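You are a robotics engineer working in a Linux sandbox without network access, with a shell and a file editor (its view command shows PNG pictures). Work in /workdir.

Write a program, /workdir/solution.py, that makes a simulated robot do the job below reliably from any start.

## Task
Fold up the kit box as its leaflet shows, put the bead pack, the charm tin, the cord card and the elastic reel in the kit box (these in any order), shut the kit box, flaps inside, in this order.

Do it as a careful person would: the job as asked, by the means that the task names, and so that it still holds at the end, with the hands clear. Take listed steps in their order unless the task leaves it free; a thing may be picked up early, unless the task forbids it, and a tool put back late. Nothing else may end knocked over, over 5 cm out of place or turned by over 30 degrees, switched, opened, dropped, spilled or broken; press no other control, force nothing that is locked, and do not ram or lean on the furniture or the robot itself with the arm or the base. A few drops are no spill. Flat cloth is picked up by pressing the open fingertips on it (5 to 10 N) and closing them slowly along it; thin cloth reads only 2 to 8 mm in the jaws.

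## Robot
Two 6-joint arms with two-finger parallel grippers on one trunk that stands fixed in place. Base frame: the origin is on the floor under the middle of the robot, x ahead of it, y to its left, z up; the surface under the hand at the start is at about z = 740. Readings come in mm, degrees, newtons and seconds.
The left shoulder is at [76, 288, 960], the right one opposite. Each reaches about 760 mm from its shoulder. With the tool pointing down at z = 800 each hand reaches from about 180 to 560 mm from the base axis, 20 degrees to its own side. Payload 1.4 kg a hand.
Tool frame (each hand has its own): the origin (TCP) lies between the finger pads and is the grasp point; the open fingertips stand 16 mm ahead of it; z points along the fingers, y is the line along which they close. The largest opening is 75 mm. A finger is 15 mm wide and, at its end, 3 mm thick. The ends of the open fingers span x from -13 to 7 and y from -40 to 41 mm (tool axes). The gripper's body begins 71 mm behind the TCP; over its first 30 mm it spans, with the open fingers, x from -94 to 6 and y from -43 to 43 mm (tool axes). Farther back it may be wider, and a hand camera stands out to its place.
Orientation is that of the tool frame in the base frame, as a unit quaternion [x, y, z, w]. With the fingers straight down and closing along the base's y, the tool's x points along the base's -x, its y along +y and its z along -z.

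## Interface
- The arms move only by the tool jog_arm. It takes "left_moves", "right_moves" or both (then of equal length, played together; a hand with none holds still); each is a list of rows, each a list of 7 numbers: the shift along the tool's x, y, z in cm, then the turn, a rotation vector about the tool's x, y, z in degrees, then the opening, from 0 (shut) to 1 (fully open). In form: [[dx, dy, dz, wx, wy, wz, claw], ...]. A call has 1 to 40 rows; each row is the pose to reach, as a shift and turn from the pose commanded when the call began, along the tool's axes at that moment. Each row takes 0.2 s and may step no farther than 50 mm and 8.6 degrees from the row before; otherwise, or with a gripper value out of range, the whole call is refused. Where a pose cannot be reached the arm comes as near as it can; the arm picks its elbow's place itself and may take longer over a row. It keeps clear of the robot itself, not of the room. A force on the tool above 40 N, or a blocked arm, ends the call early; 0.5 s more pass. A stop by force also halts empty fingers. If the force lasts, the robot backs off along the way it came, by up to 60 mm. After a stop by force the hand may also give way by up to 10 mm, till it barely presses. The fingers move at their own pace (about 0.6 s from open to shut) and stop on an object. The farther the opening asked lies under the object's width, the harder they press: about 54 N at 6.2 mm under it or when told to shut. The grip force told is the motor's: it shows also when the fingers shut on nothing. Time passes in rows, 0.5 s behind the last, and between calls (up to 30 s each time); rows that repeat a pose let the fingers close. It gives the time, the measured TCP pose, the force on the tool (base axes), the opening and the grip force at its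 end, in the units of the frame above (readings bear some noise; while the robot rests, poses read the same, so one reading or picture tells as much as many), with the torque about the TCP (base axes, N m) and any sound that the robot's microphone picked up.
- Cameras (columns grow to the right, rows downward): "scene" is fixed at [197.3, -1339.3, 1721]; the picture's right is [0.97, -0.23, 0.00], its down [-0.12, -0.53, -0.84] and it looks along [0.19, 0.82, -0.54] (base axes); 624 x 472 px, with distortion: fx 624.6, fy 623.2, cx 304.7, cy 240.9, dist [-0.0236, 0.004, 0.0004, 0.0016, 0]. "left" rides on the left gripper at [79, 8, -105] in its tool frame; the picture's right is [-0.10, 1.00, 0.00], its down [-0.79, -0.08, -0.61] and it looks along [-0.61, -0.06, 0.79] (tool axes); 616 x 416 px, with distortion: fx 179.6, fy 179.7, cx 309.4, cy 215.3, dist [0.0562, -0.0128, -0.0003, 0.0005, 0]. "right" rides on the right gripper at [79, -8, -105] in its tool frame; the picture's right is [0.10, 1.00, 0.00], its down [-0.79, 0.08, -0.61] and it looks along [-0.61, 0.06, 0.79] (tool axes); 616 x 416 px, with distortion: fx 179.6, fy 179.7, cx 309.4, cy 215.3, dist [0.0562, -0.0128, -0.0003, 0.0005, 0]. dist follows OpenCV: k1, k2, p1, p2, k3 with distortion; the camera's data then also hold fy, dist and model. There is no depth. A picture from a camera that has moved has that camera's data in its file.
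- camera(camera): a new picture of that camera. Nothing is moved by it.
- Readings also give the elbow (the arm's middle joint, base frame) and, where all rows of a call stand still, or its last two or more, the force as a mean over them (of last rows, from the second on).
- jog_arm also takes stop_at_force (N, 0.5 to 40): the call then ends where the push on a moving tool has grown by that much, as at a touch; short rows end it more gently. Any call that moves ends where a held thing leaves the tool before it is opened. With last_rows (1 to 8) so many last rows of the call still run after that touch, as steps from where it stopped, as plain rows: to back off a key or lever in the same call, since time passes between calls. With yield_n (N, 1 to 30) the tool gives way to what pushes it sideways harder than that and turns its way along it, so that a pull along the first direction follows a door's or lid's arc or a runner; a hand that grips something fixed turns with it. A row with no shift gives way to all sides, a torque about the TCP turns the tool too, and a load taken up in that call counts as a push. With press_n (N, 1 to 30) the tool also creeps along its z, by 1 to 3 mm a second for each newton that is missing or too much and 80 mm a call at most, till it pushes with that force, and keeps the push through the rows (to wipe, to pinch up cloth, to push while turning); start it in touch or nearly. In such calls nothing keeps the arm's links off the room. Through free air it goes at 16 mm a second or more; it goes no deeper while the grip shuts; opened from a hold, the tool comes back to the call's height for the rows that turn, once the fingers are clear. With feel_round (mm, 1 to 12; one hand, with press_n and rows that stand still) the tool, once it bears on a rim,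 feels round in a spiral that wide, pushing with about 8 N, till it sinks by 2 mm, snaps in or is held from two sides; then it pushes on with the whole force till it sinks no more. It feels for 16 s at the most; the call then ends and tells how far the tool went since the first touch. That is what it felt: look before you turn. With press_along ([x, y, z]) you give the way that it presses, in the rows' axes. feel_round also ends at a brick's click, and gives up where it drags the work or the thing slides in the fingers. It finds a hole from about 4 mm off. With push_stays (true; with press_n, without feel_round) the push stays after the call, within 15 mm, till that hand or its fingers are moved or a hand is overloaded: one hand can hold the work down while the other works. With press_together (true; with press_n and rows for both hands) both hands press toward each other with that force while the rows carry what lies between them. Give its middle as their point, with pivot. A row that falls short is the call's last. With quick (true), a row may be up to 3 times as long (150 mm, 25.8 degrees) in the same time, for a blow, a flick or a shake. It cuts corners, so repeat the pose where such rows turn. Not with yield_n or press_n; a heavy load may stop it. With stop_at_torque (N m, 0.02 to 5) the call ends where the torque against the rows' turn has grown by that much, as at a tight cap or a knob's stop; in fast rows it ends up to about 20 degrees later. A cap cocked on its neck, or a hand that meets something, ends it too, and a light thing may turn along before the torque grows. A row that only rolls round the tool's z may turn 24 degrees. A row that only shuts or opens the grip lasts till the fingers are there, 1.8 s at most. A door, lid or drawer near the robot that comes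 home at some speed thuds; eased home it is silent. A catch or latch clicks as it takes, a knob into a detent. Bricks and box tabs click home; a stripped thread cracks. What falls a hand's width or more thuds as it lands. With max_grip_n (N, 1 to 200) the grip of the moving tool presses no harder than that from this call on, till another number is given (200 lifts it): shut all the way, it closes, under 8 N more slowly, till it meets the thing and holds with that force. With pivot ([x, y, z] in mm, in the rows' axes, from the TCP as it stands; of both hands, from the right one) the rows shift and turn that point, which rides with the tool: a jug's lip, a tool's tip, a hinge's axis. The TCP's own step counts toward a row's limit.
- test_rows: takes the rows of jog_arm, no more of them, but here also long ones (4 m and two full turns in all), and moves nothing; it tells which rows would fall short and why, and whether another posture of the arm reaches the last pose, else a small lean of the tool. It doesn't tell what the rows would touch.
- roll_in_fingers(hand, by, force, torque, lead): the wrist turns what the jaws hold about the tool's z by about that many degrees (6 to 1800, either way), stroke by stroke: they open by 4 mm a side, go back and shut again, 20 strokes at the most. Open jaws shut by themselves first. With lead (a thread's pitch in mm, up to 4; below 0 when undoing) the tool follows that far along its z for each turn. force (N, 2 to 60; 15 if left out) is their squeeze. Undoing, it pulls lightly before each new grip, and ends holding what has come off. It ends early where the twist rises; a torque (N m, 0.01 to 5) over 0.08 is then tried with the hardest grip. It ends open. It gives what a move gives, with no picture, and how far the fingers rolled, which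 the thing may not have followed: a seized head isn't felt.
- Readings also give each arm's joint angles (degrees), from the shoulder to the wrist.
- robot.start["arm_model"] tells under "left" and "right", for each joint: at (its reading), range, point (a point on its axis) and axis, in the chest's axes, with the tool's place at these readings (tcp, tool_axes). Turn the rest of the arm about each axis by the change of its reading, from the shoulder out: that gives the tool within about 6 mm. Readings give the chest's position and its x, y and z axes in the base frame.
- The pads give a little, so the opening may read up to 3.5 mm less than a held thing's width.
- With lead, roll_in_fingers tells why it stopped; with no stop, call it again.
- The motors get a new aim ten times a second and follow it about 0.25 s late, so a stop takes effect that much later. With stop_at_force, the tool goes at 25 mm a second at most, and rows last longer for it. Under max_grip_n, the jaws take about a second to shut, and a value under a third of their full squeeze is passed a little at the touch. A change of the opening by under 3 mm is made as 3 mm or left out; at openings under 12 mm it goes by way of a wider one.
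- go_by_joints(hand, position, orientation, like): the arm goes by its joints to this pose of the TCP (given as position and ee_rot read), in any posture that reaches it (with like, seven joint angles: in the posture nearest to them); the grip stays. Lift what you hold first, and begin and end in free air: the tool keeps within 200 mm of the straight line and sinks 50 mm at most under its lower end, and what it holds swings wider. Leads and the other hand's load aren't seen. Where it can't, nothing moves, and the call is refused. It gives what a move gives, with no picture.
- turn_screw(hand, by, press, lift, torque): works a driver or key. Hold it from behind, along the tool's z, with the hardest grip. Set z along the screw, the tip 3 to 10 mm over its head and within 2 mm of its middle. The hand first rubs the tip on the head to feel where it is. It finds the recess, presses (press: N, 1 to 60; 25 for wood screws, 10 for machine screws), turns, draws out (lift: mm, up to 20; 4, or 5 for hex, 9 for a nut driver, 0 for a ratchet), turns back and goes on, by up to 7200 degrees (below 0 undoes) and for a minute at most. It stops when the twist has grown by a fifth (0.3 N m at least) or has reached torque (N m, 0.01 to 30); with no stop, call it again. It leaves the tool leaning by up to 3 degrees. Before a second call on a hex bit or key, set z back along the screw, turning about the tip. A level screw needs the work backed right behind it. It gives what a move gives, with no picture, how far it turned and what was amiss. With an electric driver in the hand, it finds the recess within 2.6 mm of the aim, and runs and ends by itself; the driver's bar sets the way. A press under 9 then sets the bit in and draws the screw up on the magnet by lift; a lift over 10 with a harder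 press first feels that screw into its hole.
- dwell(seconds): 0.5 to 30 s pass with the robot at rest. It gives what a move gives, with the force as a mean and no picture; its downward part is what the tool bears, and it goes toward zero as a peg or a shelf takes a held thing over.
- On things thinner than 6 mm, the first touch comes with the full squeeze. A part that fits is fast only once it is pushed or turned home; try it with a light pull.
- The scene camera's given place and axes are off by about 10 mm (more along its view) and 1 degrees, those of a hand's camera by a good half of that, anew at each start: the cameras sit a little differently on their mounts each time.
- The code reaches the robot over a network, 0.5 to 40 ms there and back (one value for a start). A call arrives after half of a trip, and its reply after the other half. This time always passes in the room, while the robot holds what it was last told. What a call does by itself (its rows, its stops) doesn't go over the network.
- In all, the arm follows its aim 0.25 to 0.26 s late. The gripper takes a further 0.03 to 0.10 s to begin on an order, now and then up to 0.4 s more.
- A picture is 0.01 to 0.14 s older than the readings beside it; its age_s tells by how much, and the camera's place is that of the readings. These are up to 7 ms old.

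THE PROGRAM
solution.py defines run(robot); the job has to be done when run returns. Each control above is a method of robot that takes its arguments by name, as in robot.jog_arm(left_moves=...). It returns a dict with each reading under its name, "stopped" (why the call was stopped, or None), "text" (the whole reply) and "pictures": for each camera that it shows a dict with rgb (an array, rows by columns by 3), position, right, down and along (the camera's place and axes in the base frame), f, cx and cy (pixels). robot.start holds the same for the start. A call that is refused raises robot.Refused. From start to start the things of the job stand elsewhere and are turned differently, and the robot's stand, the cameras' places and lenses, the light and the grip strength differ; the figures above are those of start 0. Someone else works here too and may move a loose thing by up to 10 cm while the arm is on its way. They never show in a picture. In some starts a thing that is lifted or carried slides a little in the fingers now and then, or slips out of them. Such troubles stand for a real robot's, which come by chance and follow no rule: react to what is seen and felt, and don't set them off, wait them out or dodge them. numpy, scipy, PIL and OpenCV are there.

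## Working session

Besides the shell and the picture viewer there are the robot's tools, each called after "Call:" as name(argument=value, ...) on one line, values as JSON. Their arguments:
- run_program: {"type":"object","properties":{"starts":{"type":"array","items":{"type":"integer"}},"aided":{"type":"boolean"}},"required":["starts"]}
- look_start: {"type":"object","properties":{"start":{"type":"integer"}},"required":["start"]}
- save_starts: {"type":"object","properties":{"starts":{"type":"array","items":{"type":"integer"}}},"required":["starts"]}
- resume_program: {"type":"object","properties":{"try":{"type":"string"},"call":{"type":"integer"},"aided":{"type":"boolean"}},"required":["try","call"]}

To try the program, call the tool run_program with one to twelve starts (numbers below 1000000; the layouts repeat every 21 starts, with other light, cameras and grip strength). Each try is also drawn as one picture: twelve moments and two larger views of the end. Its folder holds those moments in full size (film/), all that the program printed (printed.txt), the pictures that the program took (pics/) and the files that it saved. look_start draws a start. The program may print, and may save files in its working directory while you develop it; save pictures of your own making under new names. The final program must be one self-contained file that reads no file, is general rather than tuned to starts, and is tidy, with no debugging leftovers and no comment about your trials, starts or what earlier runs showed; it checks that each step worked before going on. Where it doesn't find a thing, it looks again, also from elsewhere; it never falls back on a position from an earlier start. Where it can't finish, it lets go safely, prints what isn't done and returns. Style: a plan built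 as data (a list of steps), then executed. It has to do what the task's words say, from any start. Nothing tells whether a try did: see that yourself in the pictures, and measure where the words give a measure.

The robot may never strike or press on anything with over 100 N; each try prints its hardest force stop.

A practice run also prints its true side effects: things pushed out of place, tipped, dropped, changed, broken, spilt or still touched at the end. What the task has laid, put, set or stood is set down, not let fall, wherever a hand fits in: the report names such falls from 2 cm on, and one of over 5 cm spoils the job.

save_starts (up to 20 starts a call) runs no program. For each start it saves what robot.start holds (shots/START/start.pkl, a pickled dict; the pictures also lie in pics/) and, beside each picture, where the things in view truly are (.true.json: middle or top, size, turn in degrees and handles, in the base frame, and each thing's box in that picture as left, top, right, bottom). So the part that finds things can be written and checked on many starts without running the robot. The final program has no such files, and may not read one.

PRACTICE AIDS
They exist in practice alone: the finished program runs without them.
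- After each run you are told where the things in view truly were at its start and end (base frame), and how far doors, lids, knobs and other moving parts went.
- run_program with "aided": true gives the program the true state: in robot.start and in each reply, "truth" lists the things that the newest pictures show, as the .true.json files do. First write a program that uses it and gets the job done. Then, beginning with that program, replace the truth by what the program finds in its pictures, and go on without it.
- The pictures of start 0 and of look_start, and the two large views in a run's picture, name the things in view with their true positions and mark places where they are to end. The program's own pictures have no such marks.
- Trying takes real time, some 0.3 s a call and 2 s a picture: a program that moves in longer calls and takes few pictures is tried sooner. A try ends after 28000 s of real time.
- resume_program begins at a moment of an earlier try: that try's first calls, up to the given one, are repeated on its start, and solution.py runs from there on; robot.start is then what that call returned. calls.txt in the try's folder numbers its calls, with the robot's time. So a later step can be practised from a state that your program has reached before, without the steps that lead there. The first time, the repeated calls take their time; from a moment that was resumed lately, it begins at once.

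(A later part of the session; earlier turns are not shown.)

```bash
cd /workdir && wc -l src/*.py
```

```text
  215 src/a_geometry.py
  123 src/b_card.py
  353 src/c_vision.py
  200 src/d_motion.py
  122 src/e_scene.py
  137 src/f_planner.py
  107 src/g_strokes.py
  226 src/h_job.py
  444 src/i_steps.py
 1927 total
```

```bash
cd /workdir && cat src/i_*.py
```

```text
# ---------------------------------------------------------------- the steps

class Step:
    """A step has a title, the angles at which it leaves creases, its teams, and a way to perform it."""
    title, result, known_teams = "", {}, None

    def card(self, done=False, without=()):
        """Points on the card as it stands before or after this step."""
        steps = PLAN[:PLAN.index(self) + done]
        return card_points({name: angle for step in steps for name, angle in step.result.items()}, without)

    def teams(self, job):
        self.known_teams = self.known_teams or self.find_teams()
        return self.known_teams


class FoldUp(Step):
    """Bend a flat panel so far that it springs back to where it belongs.

    One finger presses the card onto the table, the other grips the panel's edge, and a roll of the hand takes the
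    edge up.  Each such stroke leaves the panel steeper, till the jaws can shut and so fold it over.
    """
    LEVEL, ROLL, PRESS, DEEPEST = -2.3, 27.0, 21.0, 42.0

    def __init__(self, name, bend, rest, short, alongs):
        self.name, self.bend, self.rest, self.short, self.alongs = name, bend, rest, short, alongs
        self.title, self.result, self.width = f"fold up the {name}", {name: rest}, PANELS[name].width
        self.push = -self.PRESS * Z - 3 * PANELS[name].outward

    def find_teams(self):
        first, last = self.inside(0), self.inside(90)
        keys = [(first, self.LEVEL, OPENING), (first, self.ROLL, OPENING), (last, self.ROLL, 10)]
        return [(part,) for hand in HANDS for part in clear_of(self.card(without=[self.name]), parts(
            hand, partial(astride, self.name), keys, self.alongs, (14, 22, 7), (1, -1), gap=OPENING, push=self.push))]

    def inside(self, angle, spare=5.0):
        """How far inside the crease the inner finger stands, so that the outer one clears a panel at this angle."""
        return min(OPENING - spare - self.width * cos(angle), self.DEEPEST)

    def opening(self, inside, roll, angle):
        """The opening at which the outer finger touches the panel: at its edge first, later on its face."""
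        if angle < 90 + roll:
            return inside * cos(roll) + self.width * cos(angle - roll)
        return (inside * sin(angle) + HALF_CARD * (1 + cos(angle))) / sin(angle - roll)

    def stroke(self, arms, part, begin, inside):
        """Take the panel on from an angle; gives the angle to which it was to be bent."""
        hand, flat = part.hand, begin < 10
        at, push, start = partial(part.stroke, inside), {hand: self.push}, self.LEVEL * flat

        def lifted(roll):
            slope = sin(begin - start) + inside * (sin(roll) - sin(start)) / self.width
            return roll + np.degrees(np.arcsin(min(slope, 0.95)))

        def grip(roll, squeeze, **options):
            gap = self.opening(inside, roll, lifted(roll))
            told = max(gap - 12, self.opening(inside, roll, roll + 78), last)
            arms.go({hand: at(roll, gap)}, push, {hand: told}, degrees=2, max_grip_n=squeeze, **options)

        closing = lifted(self.ROLL) > self.ROLL + 55
        end = self.bend if closing else lifted(self.ROLL)
        last = self.opening(inside, self.ROLL, end) - (1 if closing else 7)
        arms.go({hand: shift(z=8) @ at(start, OPENING)})
        arms.go({hand: shift(z=-1) @ at(start, OPENING)}, {hand: -1.5 * Z}, mm=4, hold=1)
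        arms.go({hand: at(start, OPENING)}, {hand: -self.PRESS * Z})
        before = np.inf
        while arms.gap(hand) < before - 1.5:
            before = arms.gap(hand)
            grip(start, 13, hold=2)
        grip(13, 13 if flat else 12)
        grip(self.ROLL, 13 if flat else 8)
        if closing:
            arms.go({hand: at(self.ROLL, last)}, push, {hand: last}, mm=2.5, hold=2, gradually=True, max_grip_n=13)
            arms.wait(12 if end > 140 else 0.5)
        arms.go({hand: at(self.ROLL, arms.gap(hand))}, {hand: -8 * Z})
        arms.go({hand: at(self.ROLL, OPENING)}, {hand: -4 * Z}, {hand: OPENING}, mm=12, gradually=True, max_grip_n=200)
        return end

    def perform(self, job, part):
        arms, tracker, above = job.arms, job.tracker, part.stroke(self.inside(0), 0, OPENING)
        job.approach({part.hand: above}, gap={part.hand: OPENING})
        spare = 5.0
        while spare < 10:
            begin = tracker.angles[self.name]
            end = self.stroke(arms, part, begin, self.inside(begin, spare))
            arms.go({part.hand: [shift(z=35) @ arms.aim(part.hand), shift(z=85) @ above]}, hold=1)
            pictures = job.look(*HANDS, mm=8, unknown=[self.name])
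            tracker.scan(pictures, {self.name: np.arange(max(begin - 9, 0), max(0.6 * end, begin) + 12, 3)})
            if tracker.angles[self.name] > self.rest - self.short:
                return
            spare += 2.5 * (tracker.angles[self.name] < begin + 4)
        raise Failed(f"it stands at {tracker.angles[self.name]:.0f} degrees")


class FoldEar(Step):
    """Swing an ear in past its place, so that it springs back to lie along the wall."""

    def __init__(self, hand, end):
        self.hand, self.name, self.side = hand, f"{hand} {end} ear", f"{hand} side"
        self.title, self.result = f"fold in the {self.name}", {self.name: 88}

    def with_holders(self, workers):
        spots = [(-SIGN[self.hand] * x, 0) for x in (35, 15)]
        return pairs(clear_of(self.card(without=[self.name]), workers, -3),
                     clear_of(self.card(done=True), holders(OTHER[self.hand], spots, OUTWARD[OTHER[self.hand]])))

    def check(self, job):
        job.tracker.expect_angles(self.result)
        angles = job.measure({self.side: np.arange(55, 96, 8), self.name: np.arange(0, 121, 8)})
        if angles[self.name] < 68:
            raise Failed(f"it stands at {angles[self.name]:.0f} degrees")


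class FoldBackEar(FoldEar):
    def __init__(self, hand):
        super().__init__(hand, "back")

    def find_teams(self):
        keys = [(-45, 45), (25,), (90,), (165,)]
        return self.with_holders(parts(self.hand, partial(at_back_ear, self.hand), keys, (22, 10), (50, 25), (0, 18)))

    def perform(self, job, worker, holder):
        arms, hand, stroke = job.arms, self.hand, worker.stroke
        job.approach({hand: stroke(-45, 45), holder.hand: holder.stroke()})
        job.hold(holder, 12)
        arms.go({hand: stroke(-45, 45)})
        for begin, end in ((-20, 25), (25, 80), (80, 140), (140, 165)):
            push = 1.2 * np.array([-SIGN[hand] * cos(end), -sin(end), 0])
            arms.go({hand: [stroke(angle) for angle in np.linspace(begin, end, 6)[1:]]}, push={hand: push}, mm=10)
        arms.go({hand: [stroke(angle) for angle in (140, 115, 90, 70)]}, mm=15)
        self.check(job)


class FoldFrontEar(FoldEar):
    def __init__(self, hand):
        super().__init__(hand, "front")

    def find_teams(self):
        keys = [(-5,), (90,), (170,)]
        return self.with_holders(parts(self.hand, partial(on_front_ear, self.hand), keys, (10, 25, 40), (10, 24), gap=6))

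    def perform(self, job, worker, holder):
        arms, hand, stroke = job.arms, self.hand, worker.stroke
        begin = job.tracker.angles[self.name] - 5
        job.approach({hand: stroke(begin), holder.hand: holder.stroke()}, gap={hand: 42})
        job.hold(holder, 12)
        arms.go({hand: stroke(begin)})
        arms.go({hand: stroke(begin + 15)}, gap={hand: 22})
        arms.go({hand: stroke(begin + 35)}, gap={hand: 6}, hold=3)
        arms.go({hand: [stroke(angle) for angle in np.linspace(begin + 45, 170, 14)]}, mm=10, degrees=8, hold=2)
        arms.go({hand: [stroke(angle) for angle in (160, 140, 120, 100, 88)]}, gap={hand: 12}, degrees=8)
        self.check(job)


class LockFront(Step):
    """Raise the front wall, roll the inner wall over the ears and press its tabs into their slots."""
    title, result = "raise and lock the front wall", {"front wall": 90, "wall top": 81, "inner wall": 98}
    TILT = about(np.array([0.0, 260.0, 0.0]), X, -5.5)

    def find_teams(self):
        keys, teams = [(-8,), (12,), (90,), (150,), (200,), (250,)], []
        for hand, s in SIGN.items():
            workers = parts(hand, at_front, keys, (-s, s), s * np.array([10, -15, 35, -35]), (25, 12, 38))
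            grips = parts(OTHER[hand], on_side, [()], (OTHER[hand], hand), (90, 270), (15, 28), (42, 30))
            teams += pairs(workers, grips, 25)
        return teams

    def get_under(self, arms, worker, holder):
        """Tip the front off the table and slide the other hand's fingers under it."""
        wedge, grip = worker.stroke(12), holder.stroke()
        wedge = shift(z=8 - tip_of(wedge)[2]) @ wedge
        arms.go({holder.hand: self.TILT @ grip, worker.hand: shift(y=-32, z=40) @ wedge})
        arms.go({worker.hand: shift(y=-28) @ wedge})
        arms.go({worker.hand: wedge}, mm=8)
        arms.go({holder.hand: grip, worker.hand: wedge}, {holder.hand: (0, -2, -2), worker.hand: (0, 2, 2)}, mm=5, hold=2)

    @staticmethod
    def upright(worker, y, z):
        side, along, pitch = worker.stroke.args
        return reach((along, y, z), turn(Y, side * pitch) @ attitude(270, 0, 0, side))

    def roll(self, job, worker, between):
        """Push the front up and over.  Where the inner wall lands on an ear, shutting the jaws levers it past."""
        hand, stroke, begin = worker.hand, worker.stroke, 12
        for _ in range(3):
            contact = partial(front_contact, stroke.args[1])
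            stage = job.follow(hand, stroke, contact, front_force, begin, 250, front_gap, between)
            if stage > 235:
                return
            if stage < 165:
                break
            begin = 185
            job.braced(hand, self.upright(worker, -57, 36), -5 * Z, gap={hand: 17}, mm=4, hold=3)
            job.braced(hand, stroke(begin), np.zeros(3), gap={hand: front_gap(begin)}, mm=5, hold=1, gradually=True)
        raise Failed("the inner wall does not go over")

    def press_home(self, job, worker):
        """Slide down both walls with a light squeeze, which draws the tabs into the slots; then press on the top."""
        arms, hand, at = job.arms, worker.hand, partial(self.upright, worker)
        arms.heard = ""
        arms.go({hand: at(-55, 15)}, {hand: -2 * Z}, {hand: 22}, mm=4, hold=1)
        arms.go({hand: at(-61, 15)}, {hand: -2 * Z}, {hand: 0}, mm=2, hold=5, max_grip_n=11)
        arms.go({hand: at(-61, 4)}, {hand: -21 * Z}, mm=3, hold=3)
        arms.go({hand: at(-61, 4)}, {hand: -12 * Z}, hold=2, max_grip_n=200)
        arms.go({hand: at(-61, 6)}, gap={hand: 30}, hold=3)
        arms.go({hand: at(-61, 62)})
        arms.go({hand: at(-60, 60)}, gap={hand: 0}, hold=3)
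        arms.go({hand: at(-60, 50)}, mm=5)
        for force in (2, 6, 12, 18):
            arms.go({hand: at(-60, 46)}, {hand: -force * Z}, hold=2)
            if "click" in arms.heard and force > 2:
                return True
        return False

    def perform(self, job, worker, holder):
        arms, stroke, grip = job.arms, worker.stroke, holder.stroke()

        def keep_up():
            """The box goes with the hand that pinches it."""
            held = arms.frame @ arms.pose(holder.hand) @ inverse(grip)
            yaw = bearing(*held[:2, 0])
            corner = apply(held, tip_of(grip)) - turn(Z, yaw) @ tip_of(grip)
            job.tracker.expect_place((*corner[:2], yaw))
            arms.frame = on_table(job.tracker.place)

        job.approach({holder.hand: grip, worker.hand: stroke(-8)}, gap={holder.hand: 48})
        job.pinch(holder)
        self.get_under(arms, worker, holder)
        arms.go({holder.hand: grip}, {holder.hand: -13 * Z})
        keep_up()
        self.roll(job, worker, keep_up)
        clicked = self.press_home(job, worker)
        job.ease(*HANDS)
        arms.go({holder.hand: arms.aim(holder.hand)}, gap={holder.hand: 24}, hold=2)
        job.tracker.expect_angles({**self.result, **{f"{h} {n}": 90 for h in HANDS for n in ("side", "front ear")}})
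        if not clicked:
            raise Failed("the tabs did not click")
        job.measure()


class RaiseLid(Step):
    """Lift the lid by its flap, so that it stays far enough off the table for a hand to get behind it."""
    title, result = "raise the lid", {"back wall": 18, "lid": 29}

    @staticmethod
    def under_flap(pitch, side, raised, flap=48.0, off=3.0):
        place = fold({"back wall": 0.42 * raised, "lid": 0.58 * raised, "flap": flap})["flap"]
        return reach(apply(place, (0, 239, -off)), attitude(90, np.interp(raised, [0, 90], [55, 35]), pitch, side))

    def find_teams(self):
        workers = parts("left", self.under_flap, [(0,), (50,), (105,)], (15, 28, 0), (1,))
        return pairs(workers, clear_of(self.card(done=True), holders("right", [(0, 12)], 270)))

    def perform(self, job, worker, holder):
        arms = job.arms
        stroke = partial(worker.stroke, flap=job.tracker.angles["flap"])

        def contact(raised):
            return tip_of(stroke(raised)), unit(tip_of(stroke(raised + 1)) - tip_of(stroke(raised)))

        job.approach({"left": shift(y=35) @ stroke(0), "right": holder.stroke()})
        job.hold(holder, 18)
        arms.go({"left": shift(y=35) @ stroke(0)})
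        arms.go({"left": stroke(0)}, mm=8)
        job.follow("left", stroke, contact, lambda raised: 2.0, 0, 105, step=15)
        job.braced("left", [stroke(raised) for raised in (90, 70, 50, 35)] + [shift(y=35) @ stroke(35)], np.zeros(3))
        job.tracker.expect_angles(self.result)
        angles = job.measure({"back wall": np.arange(0, 41, 5), "lid": np.arange(0, 51, 5)})
        if angles["back wall"] + angles["lid"] < 35:
            raise Failed("it lies too low")


class Pack(Step):
    """Take a good from where it lies and set it down on the box's floor."""

    def __init__(self, name):
        self.name, self.good, self.title = name, GOODS[name], f"put the {name} in the box"

    def span(self, camera):
        """The good's size along the jaws, with the camera at a bearing from its length."""
        return self.good.length if camera % 180 else self.good.width

    def best_pick(self, job, hand, camera, pitch):
        """The margin and the stroke of the best grasp that can end with this attitude in the box."""
        place = job.table.goods[self.name]
        turns = range(0, 360, 20) if self.good.round else (0, 180)
        picks = parts(hand, grasp, [((0, 0), job.table.foot(place))], [camera + t for t in turns], [pitch],
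                      gap=min(self.span(camera) + 24, OPENING))
        return max(((job.planner.margin(pick, on_table([place]), self.name)[0] + pick.cost, pick.stroke)
                    for pick in picks), key=lambda rated: rated[0])

    def teams(self, job):
        if self.name not in job.table.goods:
            self.find(job)
        packed = [step.good for step in PLAN[:PLAN.index(self)] if isinstance(step, Pack)]
        tops = [patch(np.subtract(g.slot, 40), np.add(g.slot, 40), 4, 3 + g.height - TABLE) for g in packed]
        points = np.vstack([self.card()] + [top[g.distance(top, (*g.slot, 0), g.length) < 0] for g, top in zip(packed, tops)])
        teams = []
        for hand, camera in itertools.product(("right", "left"), (180, 270, 0, 90)):
            drops = parts(hand, grasp, [(self.good.slot, 3.0)], [camera], (21, 12, 30, 38), gap=self.span(camera) + 6)
            for drop in clear_of(points, drops, 0):
                margin = self.best_pick(job, hand, *drop.stroke.args)[0]
                drop.cost += max(7 - margin, 0) + (self.span(camera) > 50)
                teams.append((drop,))
        return teams

    def find(self, job):
        for views in SURVEY:
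            if job.spot(self.name, job.view(views)) is not None:
                return
        raise Failed("it is not to be seen")

    def take(self, job, hand, camera, pitch):
        arms, table = job.arms, job.table
        stroke, first = self.best_pick(job, hand, camera, pitch)[1], table.goods[self.name]

        def over(height):
            place = table.goods[self.name]
            return inverse(arms.frame) @ on_table(place) @ stroke((0, 0), table.foot(place) + height)

        arms.rise(*HANDS, height=100)
        arms.travel({hand: over(85), OTHER[hand]: None}, gap={hand: OPENING})
        for height in (32, 20):
            picture = arms.picture(hand)
            if job.spot(self.name, [picture], table.goods[self.name]) is None and job.spot(self.name, [picture]) is None:
                del table.goods[self.name]
                raise Failed("it is gone")
            if norm(table.goods[self.name][:2] - first[:2]) > 30:
                raise Failed("it has been moved")
            arms.go({hand: over(height)}, mm=15, hold=1)
        arms.go({hand: over(20)}, gap={hand: self.span(camera) + 24})
        arms.go({hand: over(0)}, mm=8, hold=1)
        arms.go({hand: over(0)}, gap={hand: 0.0}, hold=6, max_grip_n=16)
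        self.check_held(job, hand, camera)
        arms.go({hand: over(58)}, mm=20)

    def check_held(self, job, hand, camera):
        if abs(job.arms.gap(hand) - self.span(camera)) > 7:
            del job.table.goods[self.name]
            raise Failed("it is not between the fingers")

    def perform(self, job, drop):
        arms, hand, (camera, pitch) = job.arms, drop.hand, drop.stroke.args
        self.take(job, hand, camera, pitch)
        self.check_held(job, hand, camera)
        arms.travel({hand: drop.stroke(self.good.slot, 64)})
        self.check_held(job, hand, camera)
        job.take_in([arms.picture(hand)], job.tracker.place, 4)
        arms.go({hand: drop.stroke(self.good.slot, 52)}, mm=10, hold=1)
        arms.go({hand: drop.stroke(self.good.slot, 8)}, mm=12)
        arms.go({hand: drop.stroke(self.good.slot, 3)}, push={hand: -1.5 * Z}, mm=3, hold=1)
        self.check_held(job, hand, camera)
        del job.table.goods[self.name]
        arms.go({hand: arms.pose(hand)}, gap={hand: arms.gap(hand) + 9}, hold=3, max_grip_n=200)
        arms.rise(hand, height=100)


class Shut(Step):
    """Push the lid over, steer its flap behind the front wall with a finger, and press it down."""
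    title, result = "shut the box", {"back wall": 90, "lid": 90, "flap": 90}
    RADIUS = 60.0

    def find_teams(self):
        pushers = parts("left", on_lid, [(18, 29, self.RADIUS, 60, 20), (90, 40, self.RADIUS, 40),
                                         (90, 65, self.RADIUS, 35), (90, 90, self.RADIUS, 35)], (15, 28, 0), (1,))
        guides = parts("right", before_box, [(-45, 43, 60), (-45, 43, 60), (-96, 59, 13), (-50, 51, 13)], (20, 30, 10), (-1,))
        return pairs(pushers, guides)

    def perform(self, job, pusher, guide):
        arms, front = job.arms, guide.stroke
        wall, lid = (job.tracker.angles[name] for name in ("back wall", "lid"))

        def stroke(raised, off=0.0):
            back = np.interp(raised, [wall + lid, 135], [wall, 91])
            return pusher.stroke(back, raised - back, self.RADIUS, np.interp(raised, [45, 140], [60, 35]), off)

        def contact(raised):
            return tip_of(stroke(raised)), unit(tip_of(stroke(raised + 4)) - tip_of(stroke(raised - 4)))

        behind = stroke(wall + lid, 14)
        job.approach({"left": shift(y=85) @ behind, "right": front(-45, 43, 60)})
        arms.go({"left": shift(y=70, z=25) @ behind, "right": front(-45, 52, 60)})
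        arms.go({"right": front(-45, 43, 60)}, push={"right": (0, 1, -12)}, mm=5, hold=2)
        arms.go({"left": behind}, mm=15)
        job.follow("left", stroke, contact, lambda raised: 2.0, wall + lid, 153, step=15)
        arms.go({"left": stroke(154), "right": front(-45, 48, 60)}, push={"left": (0, -1.2, -2.5)})
        job.steer({"left": stroke(154), "right": front(-47, 54, 60)}, 2)
        arms.go({"right": [front(-75, 60, 60), front(-100, 64, 45), front(-98, 59, 13)]}, mm=12, push={"right": arms.push("right")})
        job.steer({"left": stroke(159), "right": front(-94, 59, 13)}, 2)
        for y, z in ((-78, 59), (-72, 56), (-66, 53), (-60, 51), (-55, 50)):
            job.steer({"left": stroke(158), "right": front(y, z, 13)})
        for _ in range(6):
            job.steer({"left": stroke(158), "right": front(-50, 51, 13)})
            if arms.tip("right")[1] > -53:
                break
        for raised in (162, 166, 169, 170, 170, 170):
            job.steer({"left": stroke(raised), "right": front(-51, 51, 13)})
            if arms.tip("left")[2] < tip_of(stroke(167))[2]:
                break
        arms.go({"right": front(-80, 56, 13)}, mm=10)
        arms.go({"left": stroke(176)}, push={"left": (0, -2, -4)}, mm=4)
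        job.steer({"left": stroke(182)}, 3)
        job.ease("left")
        job.tracker.expect_angles(self.result)
        angles = job.measure({"back wall": np.arange(40, 91, 10), "lid": np.arange(30, 97, 6)})
        if angles["back wall"] + angles["lid"] < 170:
            raise Failed("the lid stands open")


PLAN = [
    FoldUp("left side", 160, 85, 12, (0, 25, -25)), FoldUp("right side", 160, 85, 12, (0, 25, -25)),
    FoldBackEar("left"), FoldFrontEar("left"), FoldBackEar("right"), FoldFrontEar("right"),
    LockFront(),
    FoldUp("flap", 106, 48, 7, (0, 35, -35)),
    FoldUp("left wing", 167, 100, 12, (0, -12, 12)), FoldUp("right wing", 167, 100, 12, (0, -12, 12)),
    RaiseLid(),
    Pack("bead pack"), Pack("cord card"), Pack("charm tin"), Pack("elastic reel"),
    Shut(),
]
ATTEMPTS = 4


def attempt(job, steps):
    """Do the first of these steps, again if it fails."""
    for left in reversed(range(ATTEMPTS)):
        try:
            return steps[0].perform(job, *job.make_ready(steps))
        except Failed as trouble:
            print(f"{steps[0].title}: {trouble}")
            job.let_go()
            if not left:
                raise


def run(robot):
    job, todo = Job(robot), list(PLAN)
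    try:
        job.survey()
        while todo:
            attempt(job, todo)
            todo.pop(0)
    except (Failed, robot.Refused) as trouble:
        print(f"Giving up: {trouble}. Not done: {'; '.join(step.title for step in todo)}.")
    job.arms.rise(*HANDS, height=job.headroom() + 40)
```

```bash
cd /workdir && cat src/g_*.py src/h_*.py
```

```text
# ---------------------------------------------------------------- the hands' poses, in the box frame

OUTWARD = {"left": 180.0, "right": 0.0}     # the bearing of each hand's own side of the box


def pressing(point, toward, lean, pitch, side, height=0.0):
    """Shut fingers over a point of the flat card."""
    return reach([*point, HALF_CARD + height], attitude(toward, lean, pitch, side))


def holders(hand, points, toward):
    return parts(hand, pressing, [()], points, (toward, toward + 40, toward - 40), (32, 18), (10, 32), (1, -1))


def radial(name, angle):
    return cos(angle) * PANELS[name].outward + sin(angle) * Z


def astride(name, along, pitch, side, inside, roll, gap):
    """Jaws across a crease: one finger stands on the card that far inside it, and the hand rolls about that finger."""
    panel = PANELS[name]
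    foot = panel.hinge + along * panel.axis - inside * panel.outward + HALF_CARD * Z
    return reach(foot, attitude(bearing(*panel.outward[:2]), -roll, pitch, side), -side * gap / 2)


def at_back_ear(hand, lean, roll, pitch, angle, radius=39.0):
    """Shut fingers behind a back ear: low at first, so that the side does not lean in, then higher."""
    s, height = SIGN[hand], np.interp(angle, [25, 90], [13, 30])
    camera = 270 - s * np.interp(angle, [0, 150], [roll, 0])
    point = np.array([s * (96.5 + 0.1 * height - radius * sin(angle)), 61 + radius * cos(angle), height])
    R = turn(Y, s * lean) @ facing(camera, pitch)
    return reach(point + APEX[0] * R[:, 0], R)


def on_front_ear(hand, begin, pitch, angle):
    """Fingers astride a front ear, with the camera toward its crease from the angle `begin` on."""
    s = SIGN[hand]
    point = (s * (100 - 36 * sin(angle)), -61 - 36 * cos(angle), 27)
    return reach(point, facing(90 - s * max(angle, begin), pitch))


def on_side(hand, camera, along, pitch, out=0.0):
    """Fingers astride a side that stands."""
    return reach((SIGN[hand] * (96.5 + out), along, 19), facing(camera, pitch))


def front_contact(along, stage):
    """Where and which way to push the inner wall: up to stage 90 the front rises, then it rolls in."""
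    wall, top = min(stage, 90), np.interp(stage, [90, 115, 195, 270], [90, 104, 180, 171])
    ahead = partial(radial, "front wall")
    way, radius = ahead(stage + 90), np.interp(stage, [10, 70, 100], [24, 30, 33])
    point = (along, -64, HALF_CARD) + 43 * ahead(wall) + 7 * ahead(min(stage, top)) + radius * ahead(stage)
    return point - np.interp(wall, [10, 55], [15, 3]) * way, way


def front_force(stage):
    return np.interp(stage, [100, 120, 190, 215], [2.5, 5, 5, 8])


def front_lean(stage):
    return np.interp(stage, [50, 90, 135, 180, 225], [50, 35, 30, 15, 0])


def front_gap(stage):
    """The opening that keeps the outer finger behind the front wall while the inner one rolls."""
    return np.interp(stage, [40, 85, 150, 180, 210, 250], [0, 44, 50, 43, 39, 22]) * (stage > 52)


def at_front(side, along, pitch, stage):
    R = turn(Y, side * pitch * np.clip((stage - 50) / 80, 0, 1)) @ attitude(270, front_lean(stage), 0, side)
    return reach(front_contact(along, stage)[0] + 2.5 * R[:, 0], R, -side * (front_gap(stage) / 2 + HALF_CARD))


def on_lid(pitch, side, wall, lid, radius, lean, off=0.0):
    """Shut fingers on the lid's outer face, or off it, while the back wall and the lid stand at these angles."""
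    point = apply(fold({"back wall": wall, "lid": lid})["lid"], (0, 107 + radius, -off))
    return reach(point, attitude(90, lean, pitch, side))


def before_box(pitch, side, y, z, lean):
    """Shut fingers that lean away from the box's front."""
    return reach((0, y, z), attitude(270, lean, pitch, side))


def grasp(camera, pitch, point=(0, 0), foot=0.0):
    """Fingers round a good that stands at a point."""
    offset = 9 * sin(pitch - 21) * np.array([cos(camera), sin(camera)])
    return reach([*(point - offset), foot + 3.5], facing(camera, pitch))


def side_grips():
    """Ways to slide the box by its left side."""
    return [(part,) for part in parts("left", on_side, [()], ["left"], (270, 90), (10, -15), (10, -15, 30))]


def flat_grips():
    """Ways to slide the flat blank under two fingertips, pressed on its ears or wings."""
    spots = [np.array([s * x, y]) for s in (-1, 1) for x, y in ((118, -86), (118, 86), (108, 178))]
    teams = []
    for toward in range(0, 360, 45):
        lefts, rights = ([parts(hand, pressing, [()], [spot], [way], [12], [24], [side])[0] for spot in spots]
                         for hand, way, side in (("left", toward, 1), ("right", toward + 180, -1)))
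        teams += [(lefts[i], rights[j]) for i, j in itertools.permutations(range(len(spots)), 2)
                  if (spots[i] - spots[j]) @ (cos(toward), sin(toward)) > 130]
    return teams


# ---------------------------------------------------------------- what the steps share

SURVEY = [      # for each hand: where its tip is, and its attitude
    {"left": ((380, 230, 900), (90, 10, 0, 1)), "right": ((360, -170, 900), (-90, 10, 0, -1))},
    {"left": ((470, 190, 850), (90, 35, 15, 1)), "right": ((440, -40, 860), (-90, 35, 15, -1))},
    {"left": ((400, 200, 860), (170, 15, 10, -1)), "right": ((430, -120, 850), (-170, 15, 10, 1))},
    {"left": ((430, 170, 860), (50, 10, 20, 1)), "right": ((400, -130, 880), (-50, 25, 15, -1))},
]


class Job:
    """The robot, what it knows of the scene, and the skills that several steps use."""

    def __init__(self, robot):
        self.tracker = Tracker(robot.start)
        self.arms = Arms(robot, self.tracker)
        self.table = self.planner = None

    # -- looking

    def survey(self):
        """Look round from several poses: find the box, the arms' errors, the mat and the goods."""
        arms, tracker = self.arms, self.tracker
        pictures = [arms.picture(hand) for hand in HANDS]
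        for views in SURVEY:
            pictures += self.view(views)
        for picture in pictures:
            tracker.use_fingertips(picture)
        tracker.expect_place((450, 100, 0))
        if not self.search(pictures, 192, 180):
            raise Failed("the blank is not to be seen")
        self.table = Table(tracker, pictures)
        self.planner = Planner(tracker, self.table)
        for name in GOODS:
            self.spot(name, pictures)

    def view(self, views):
        """Pictures from poses in the base frame, with the fingers open."""
        self.arms.rise(*HANDS, height=self.headroom())
        lift = shift(z=max(0.0, self.headroom() - 110))
        self.arms.travel({hand: inverse(self.arms.frame) @ lift @ reach(point, attitude(*way))
                          for hand, (point, way) in views.items()}, gap=dict.fromkeys(views, OPENING))
        return [self.arms.picture(hand) for hand in views]

    def take_in(self, pictures, place, mm, unknown=(), roughly=False):
        """Fit the box, believed near a place, to pictures; unless most of them fit, nothing is kept."""
        tracker, fits = self.tracker, []
        before = tracker.x.copy(), tracker.P.copy()
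        tracker.expect_place(place, mm, mm / 2)
        for picture in pictures:
            tracker.move_on(picture)
            begin = next(tracker.candidates([picture], 48, 16)) if roughly and len(fits) < 2 else None
            fits.append(tracker.update(picture, unknown, begin))
        if np.mean(fits) < (0.7 if len(fits) > 2 else 0.5):
            tracker.x, tracker.P = before
            return False
        self.arms.frame = on_table(tracker.place)
        return True

    def search(self, pictures, mm, degrees, unknown=()):
        places = self.tracker.candidates(pictures[:2], mm, degrees)
        return any(self.take_in(pictures, place, 30, unknown, roughly=True) for place in places)

    def look(self, *hands, mm=4.0, unknown=()):
        """Find the box from where the hands are or, failing that, from elsewhere; gives the pictures."""
        pictures = [self.arms.picture(hand) for hand in hands]
        if self.take_in(pictures, self.tracker.place, mm, unknown) or self.search(pictures, 112, 32, unknown):
            return pictures
        for views in SURVEY[::3]:
            if self.search(pictures := self.view(views), 160, 64, unknown):
                return pictures
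        raise Failed("the box is not to be seen")

    def measure(self, *scans):
        """Raise the hands and look how some creases stand; each scan gives the angles to try for some of them."""
        self.arms.rise(*HANDS, height=self.headroom())
        pictures = self.look(*HANDS, unknown=[name for ranges in scans for name in ranges])
        for ranges in scans:
            self.tracker.scan(pictures, ranges)
        return self.tracker.angles

    def spot(self, name, pictures, near=None):
        """Look for a good in pictures, near a place or all over the mat, and note where it is."""
        table = self.table
        low, high = (table.low, table.high) if near is None else (near[:2] - 60, near[:2] + 60)
        foot = BOARD.height if near is None else table.foot(near)
        place = find_good(self.tracker, pictures, GOODS[name], low, high, foot)
        if place is not None:
            table.goods[name] = place
        return place

    # -- moving

    def headroom(self):
        return card_points(self.tracker.angles)[:, 2].max() + 55

    def approach(self, goals, gap=None):
        """Bring hands over poses, with shut fingers unless told, and look at the box from there."""
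        arms, height, place = self.arms, max(self.headroom(), 90), self.tracker.place
        arms.rise(*HANDS, height=height)
        arms.travel({hand: shift(z=height - tip_of(goals[hand])[2]) @ goals[hand] if hand in goals else None
                     for hand in HANDS}, gap={**dict.fromkeys(goals, 0.0), **(gap or {})})
        postures = [arms.arm[hand].target for hand in goals]
        self.look(*goals)
        if norm((self.tracker.place - place) * (1, 1, 3)) > 30 or postures[0] is not arms.arm[[*goals][0]].target:
            raise Failed("the box is not where it was")

    def hold(self, holder, force):
        """Press the card onto the table."""
        self.arms.go({holder.hand: holder.stroke(10.0)})
        self.arms.go({holder.hand: holder.stroke()}, push={holder.hand: -force * Z}, mm=5)

    def braced(self, hand, path, push, **options):
        """Take a hand through poses with a push, while the other one, which holds the box, bears half of it."""
        arms, other = self.arms, OTHER[hand]
        counter = np.r_[-0.5 * push[:2], arms.push(other)[2]]
        arms.go({hand: path, other: arms.aim(other)}, push={hand: push, other: counter}, **options)

    def follow(self, hand, stroke, contact, force, begin, end, gap=None, between=None, step=13.0):
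        """Push along a stroke, the harder the more the hand lags; gives how far it got.

        For each stage of the stroke, `contact` tells the point that is pushed and which way, and `force` how hard.
        """
        arms, at, stalls, extra, aside = self.arms, begin, 0, 0.0, 0.0
        for _ in range(30):
            aim = min(at + step, end)
            point, way = contact(aim)
            way = unit(way + contact(at)[1])
            across = unit(np.cross(way, np.cross(contact(at + 30)[1], contact(at - 30)[1])))
            self.braced(hand, stroke(aim), (force(aim) + extra) * way + aside * across,
                        gap=gap and {hand: gap(aim)}, mm=6, gradually=True)
            if between:
                between()
            got = apply(arms.pose(hand) @ inverse(stroke(aim)), point)
            stages = np.arange(at - 20, aim + 25)
            reached = stages[np.argmin([norm(contact(stage)[0] - got) for stage in stages])]
            stalls = stalls + 1 if reached < at + step / 4 and extra >= 6 else 0
            soft = arms.compliance(hand)
            extra = np.clip(extra + 1.1 * (point - got) @ way / (way @ soft @ way) + 0.2, -2, 6)
            aside = np.clip(aside + 0.45 * (contact(reached)[0] - got) @ across / (across @ soft @ across), -3, 3)
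            at = reached
            if at > end - 4 or stalls > 1:
                break
        return at

    def steer(self, goals, times=1):
        """Move to poses against whatever resists, by adding to the pushes what is missing."""
        arms = self.arms
        pushes = {hand: arms.push(hand) for hand in goals}
        for _ in range(times):
            for hand, T in goals.items():
                lag = tip_of(arms.aim(hand)) - arms.tip(hand)
                pushes[hand] = np.clip(pushes[hand] + lag * (0.3, 0.9, 0.9) / np.diag(arms.compliance(hand)), -14, 14)
            arms.go(goals, push=pushes, mm=5, hold=1)

    def ease(self, *hands):
        """Take the load off hands where they are."""
        self.arms.go({hand: self.arms.pose(hand) for hand in hands})

    def let_go(self):
        """Open the fingers that may hold something, and raise both hands clear."""
        arms = self.arms
        wider = {hand: np.interp(arms.gap(hand), [0.5, 1, 6, 10], [0, 16, 22, 40]) + arms.gap(hand) for hand in HANDS}
        arms.go({hand: arms.pose(hand) for hand in HANDS}, gap=wider, hold=3, max_grip_n=200)
        arms.rise(*HANDS, height=max(self.headroom(), 100))

    # -- sliding the box to where a step can be done

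    def pinch(self, grip):
        """Take a side between the fingers, which sets it upright."""
        arms, hand, side = self.arms, grip.hand, f"{grip.stroke.args[0]} side"
        out = np.clip(25 * cos(self.tracker.angles[side]), 0, 15)
        arms.go({hand: [shift(z=35) @ grip.stroke(out), grip.stroke(out)]}, mm=20)
        arms.go({hand: grip.stroke()}, gap={hand: 0.0}, hold=4, max_grip_n=200)
        if not 0.6 < arms.gap(hand) < 6:
            raise Failed(f"the {side} is not between the fingers")
        self.tracker.expect_angles({side: 88})

    def carry(self, grip, path):
        arms, hand = self.arms, grip.hand
        self.approach({hand: grip.stroke()}, gap={hand: 48})
        self.pinch(grip)
        arms.go({hand: list(inverse(arms.frame) @ on_table(path[1:]) @ shift(z=2) @ grip.stroke())}, mm=18, degrees=5)
        arms.frame = on_table(path[-1])
        arms.go({hand: grip.stroke()})
        arms.go({hand: grip.stroke()}, gap={hand: 24}, hold=2)

    def drag(self, team, path, force=7.0):
        arms = self.arms
        self.approach({part.hand: part.stroke() for part in team})
        arms.go({part.hand: part.stroke(10.0) for part in team})
        arms.go({part.hand: part.stroke() for part in team}, push=dict.fromkeys(HANDS, -force * Z), mm=5)
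        frames = inverse(arms.frame) @ on_table(path)
        for k in range(0, len(path) - 1, 2):
            paths = {part.hand: list(frames[k:k + 3] @ part.stroke()) for part in team}
            ways = {hand: tip_of(poses[-1]) - tip_of(poses[0]) for hand, poses in paths.items()}
            pushes = {hand: force * (0.55 * way / max(norm(way), 12) - Z) for hand, way in ways.items()}
            arms.go({hand: poses[1:] for hand, poses in paths.items()}, push=pushes, mm=10, degrees=4)
        arms.go({hand: arms.pose(hand) for hand in HANDS}, push=dict.fromkeys(HANDS, -2 * Z))

    def make_ready(self, steps):
        """Choose the team for the first of these steps, after sliding the box to a better place if need be."""
        planner, tracker = self.planner, self.tracker
        for _ in range(7):
            team, margin = planner.choose(steps[0].teams(self))
            if margin >= ENOUGH:
                return team
            standing = tracker.angles["left side"] > 55
            grips = side_grips() if standing else flat_grips()
            path = planner.route(grips, (step.teams(self) for step in steps))
            if len(path) < 2:
                break
            grip, path = planner.leg(grips, path)
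            if standing:
                self.carry(*grip, path)
            else:
                self.drag(grip, path)
            tracker.expect_place(path[-1])
            self.arms.rise(*HANDS, height=max(self.headroom(), 100))
            self.look(*(part.hand for part in grip), mm=15)
        team, margin = planner.choose(steps[0].teams(self))
        if margin < -2:
            raise Failed("there is no place at which the hands can do it")
        return team
```

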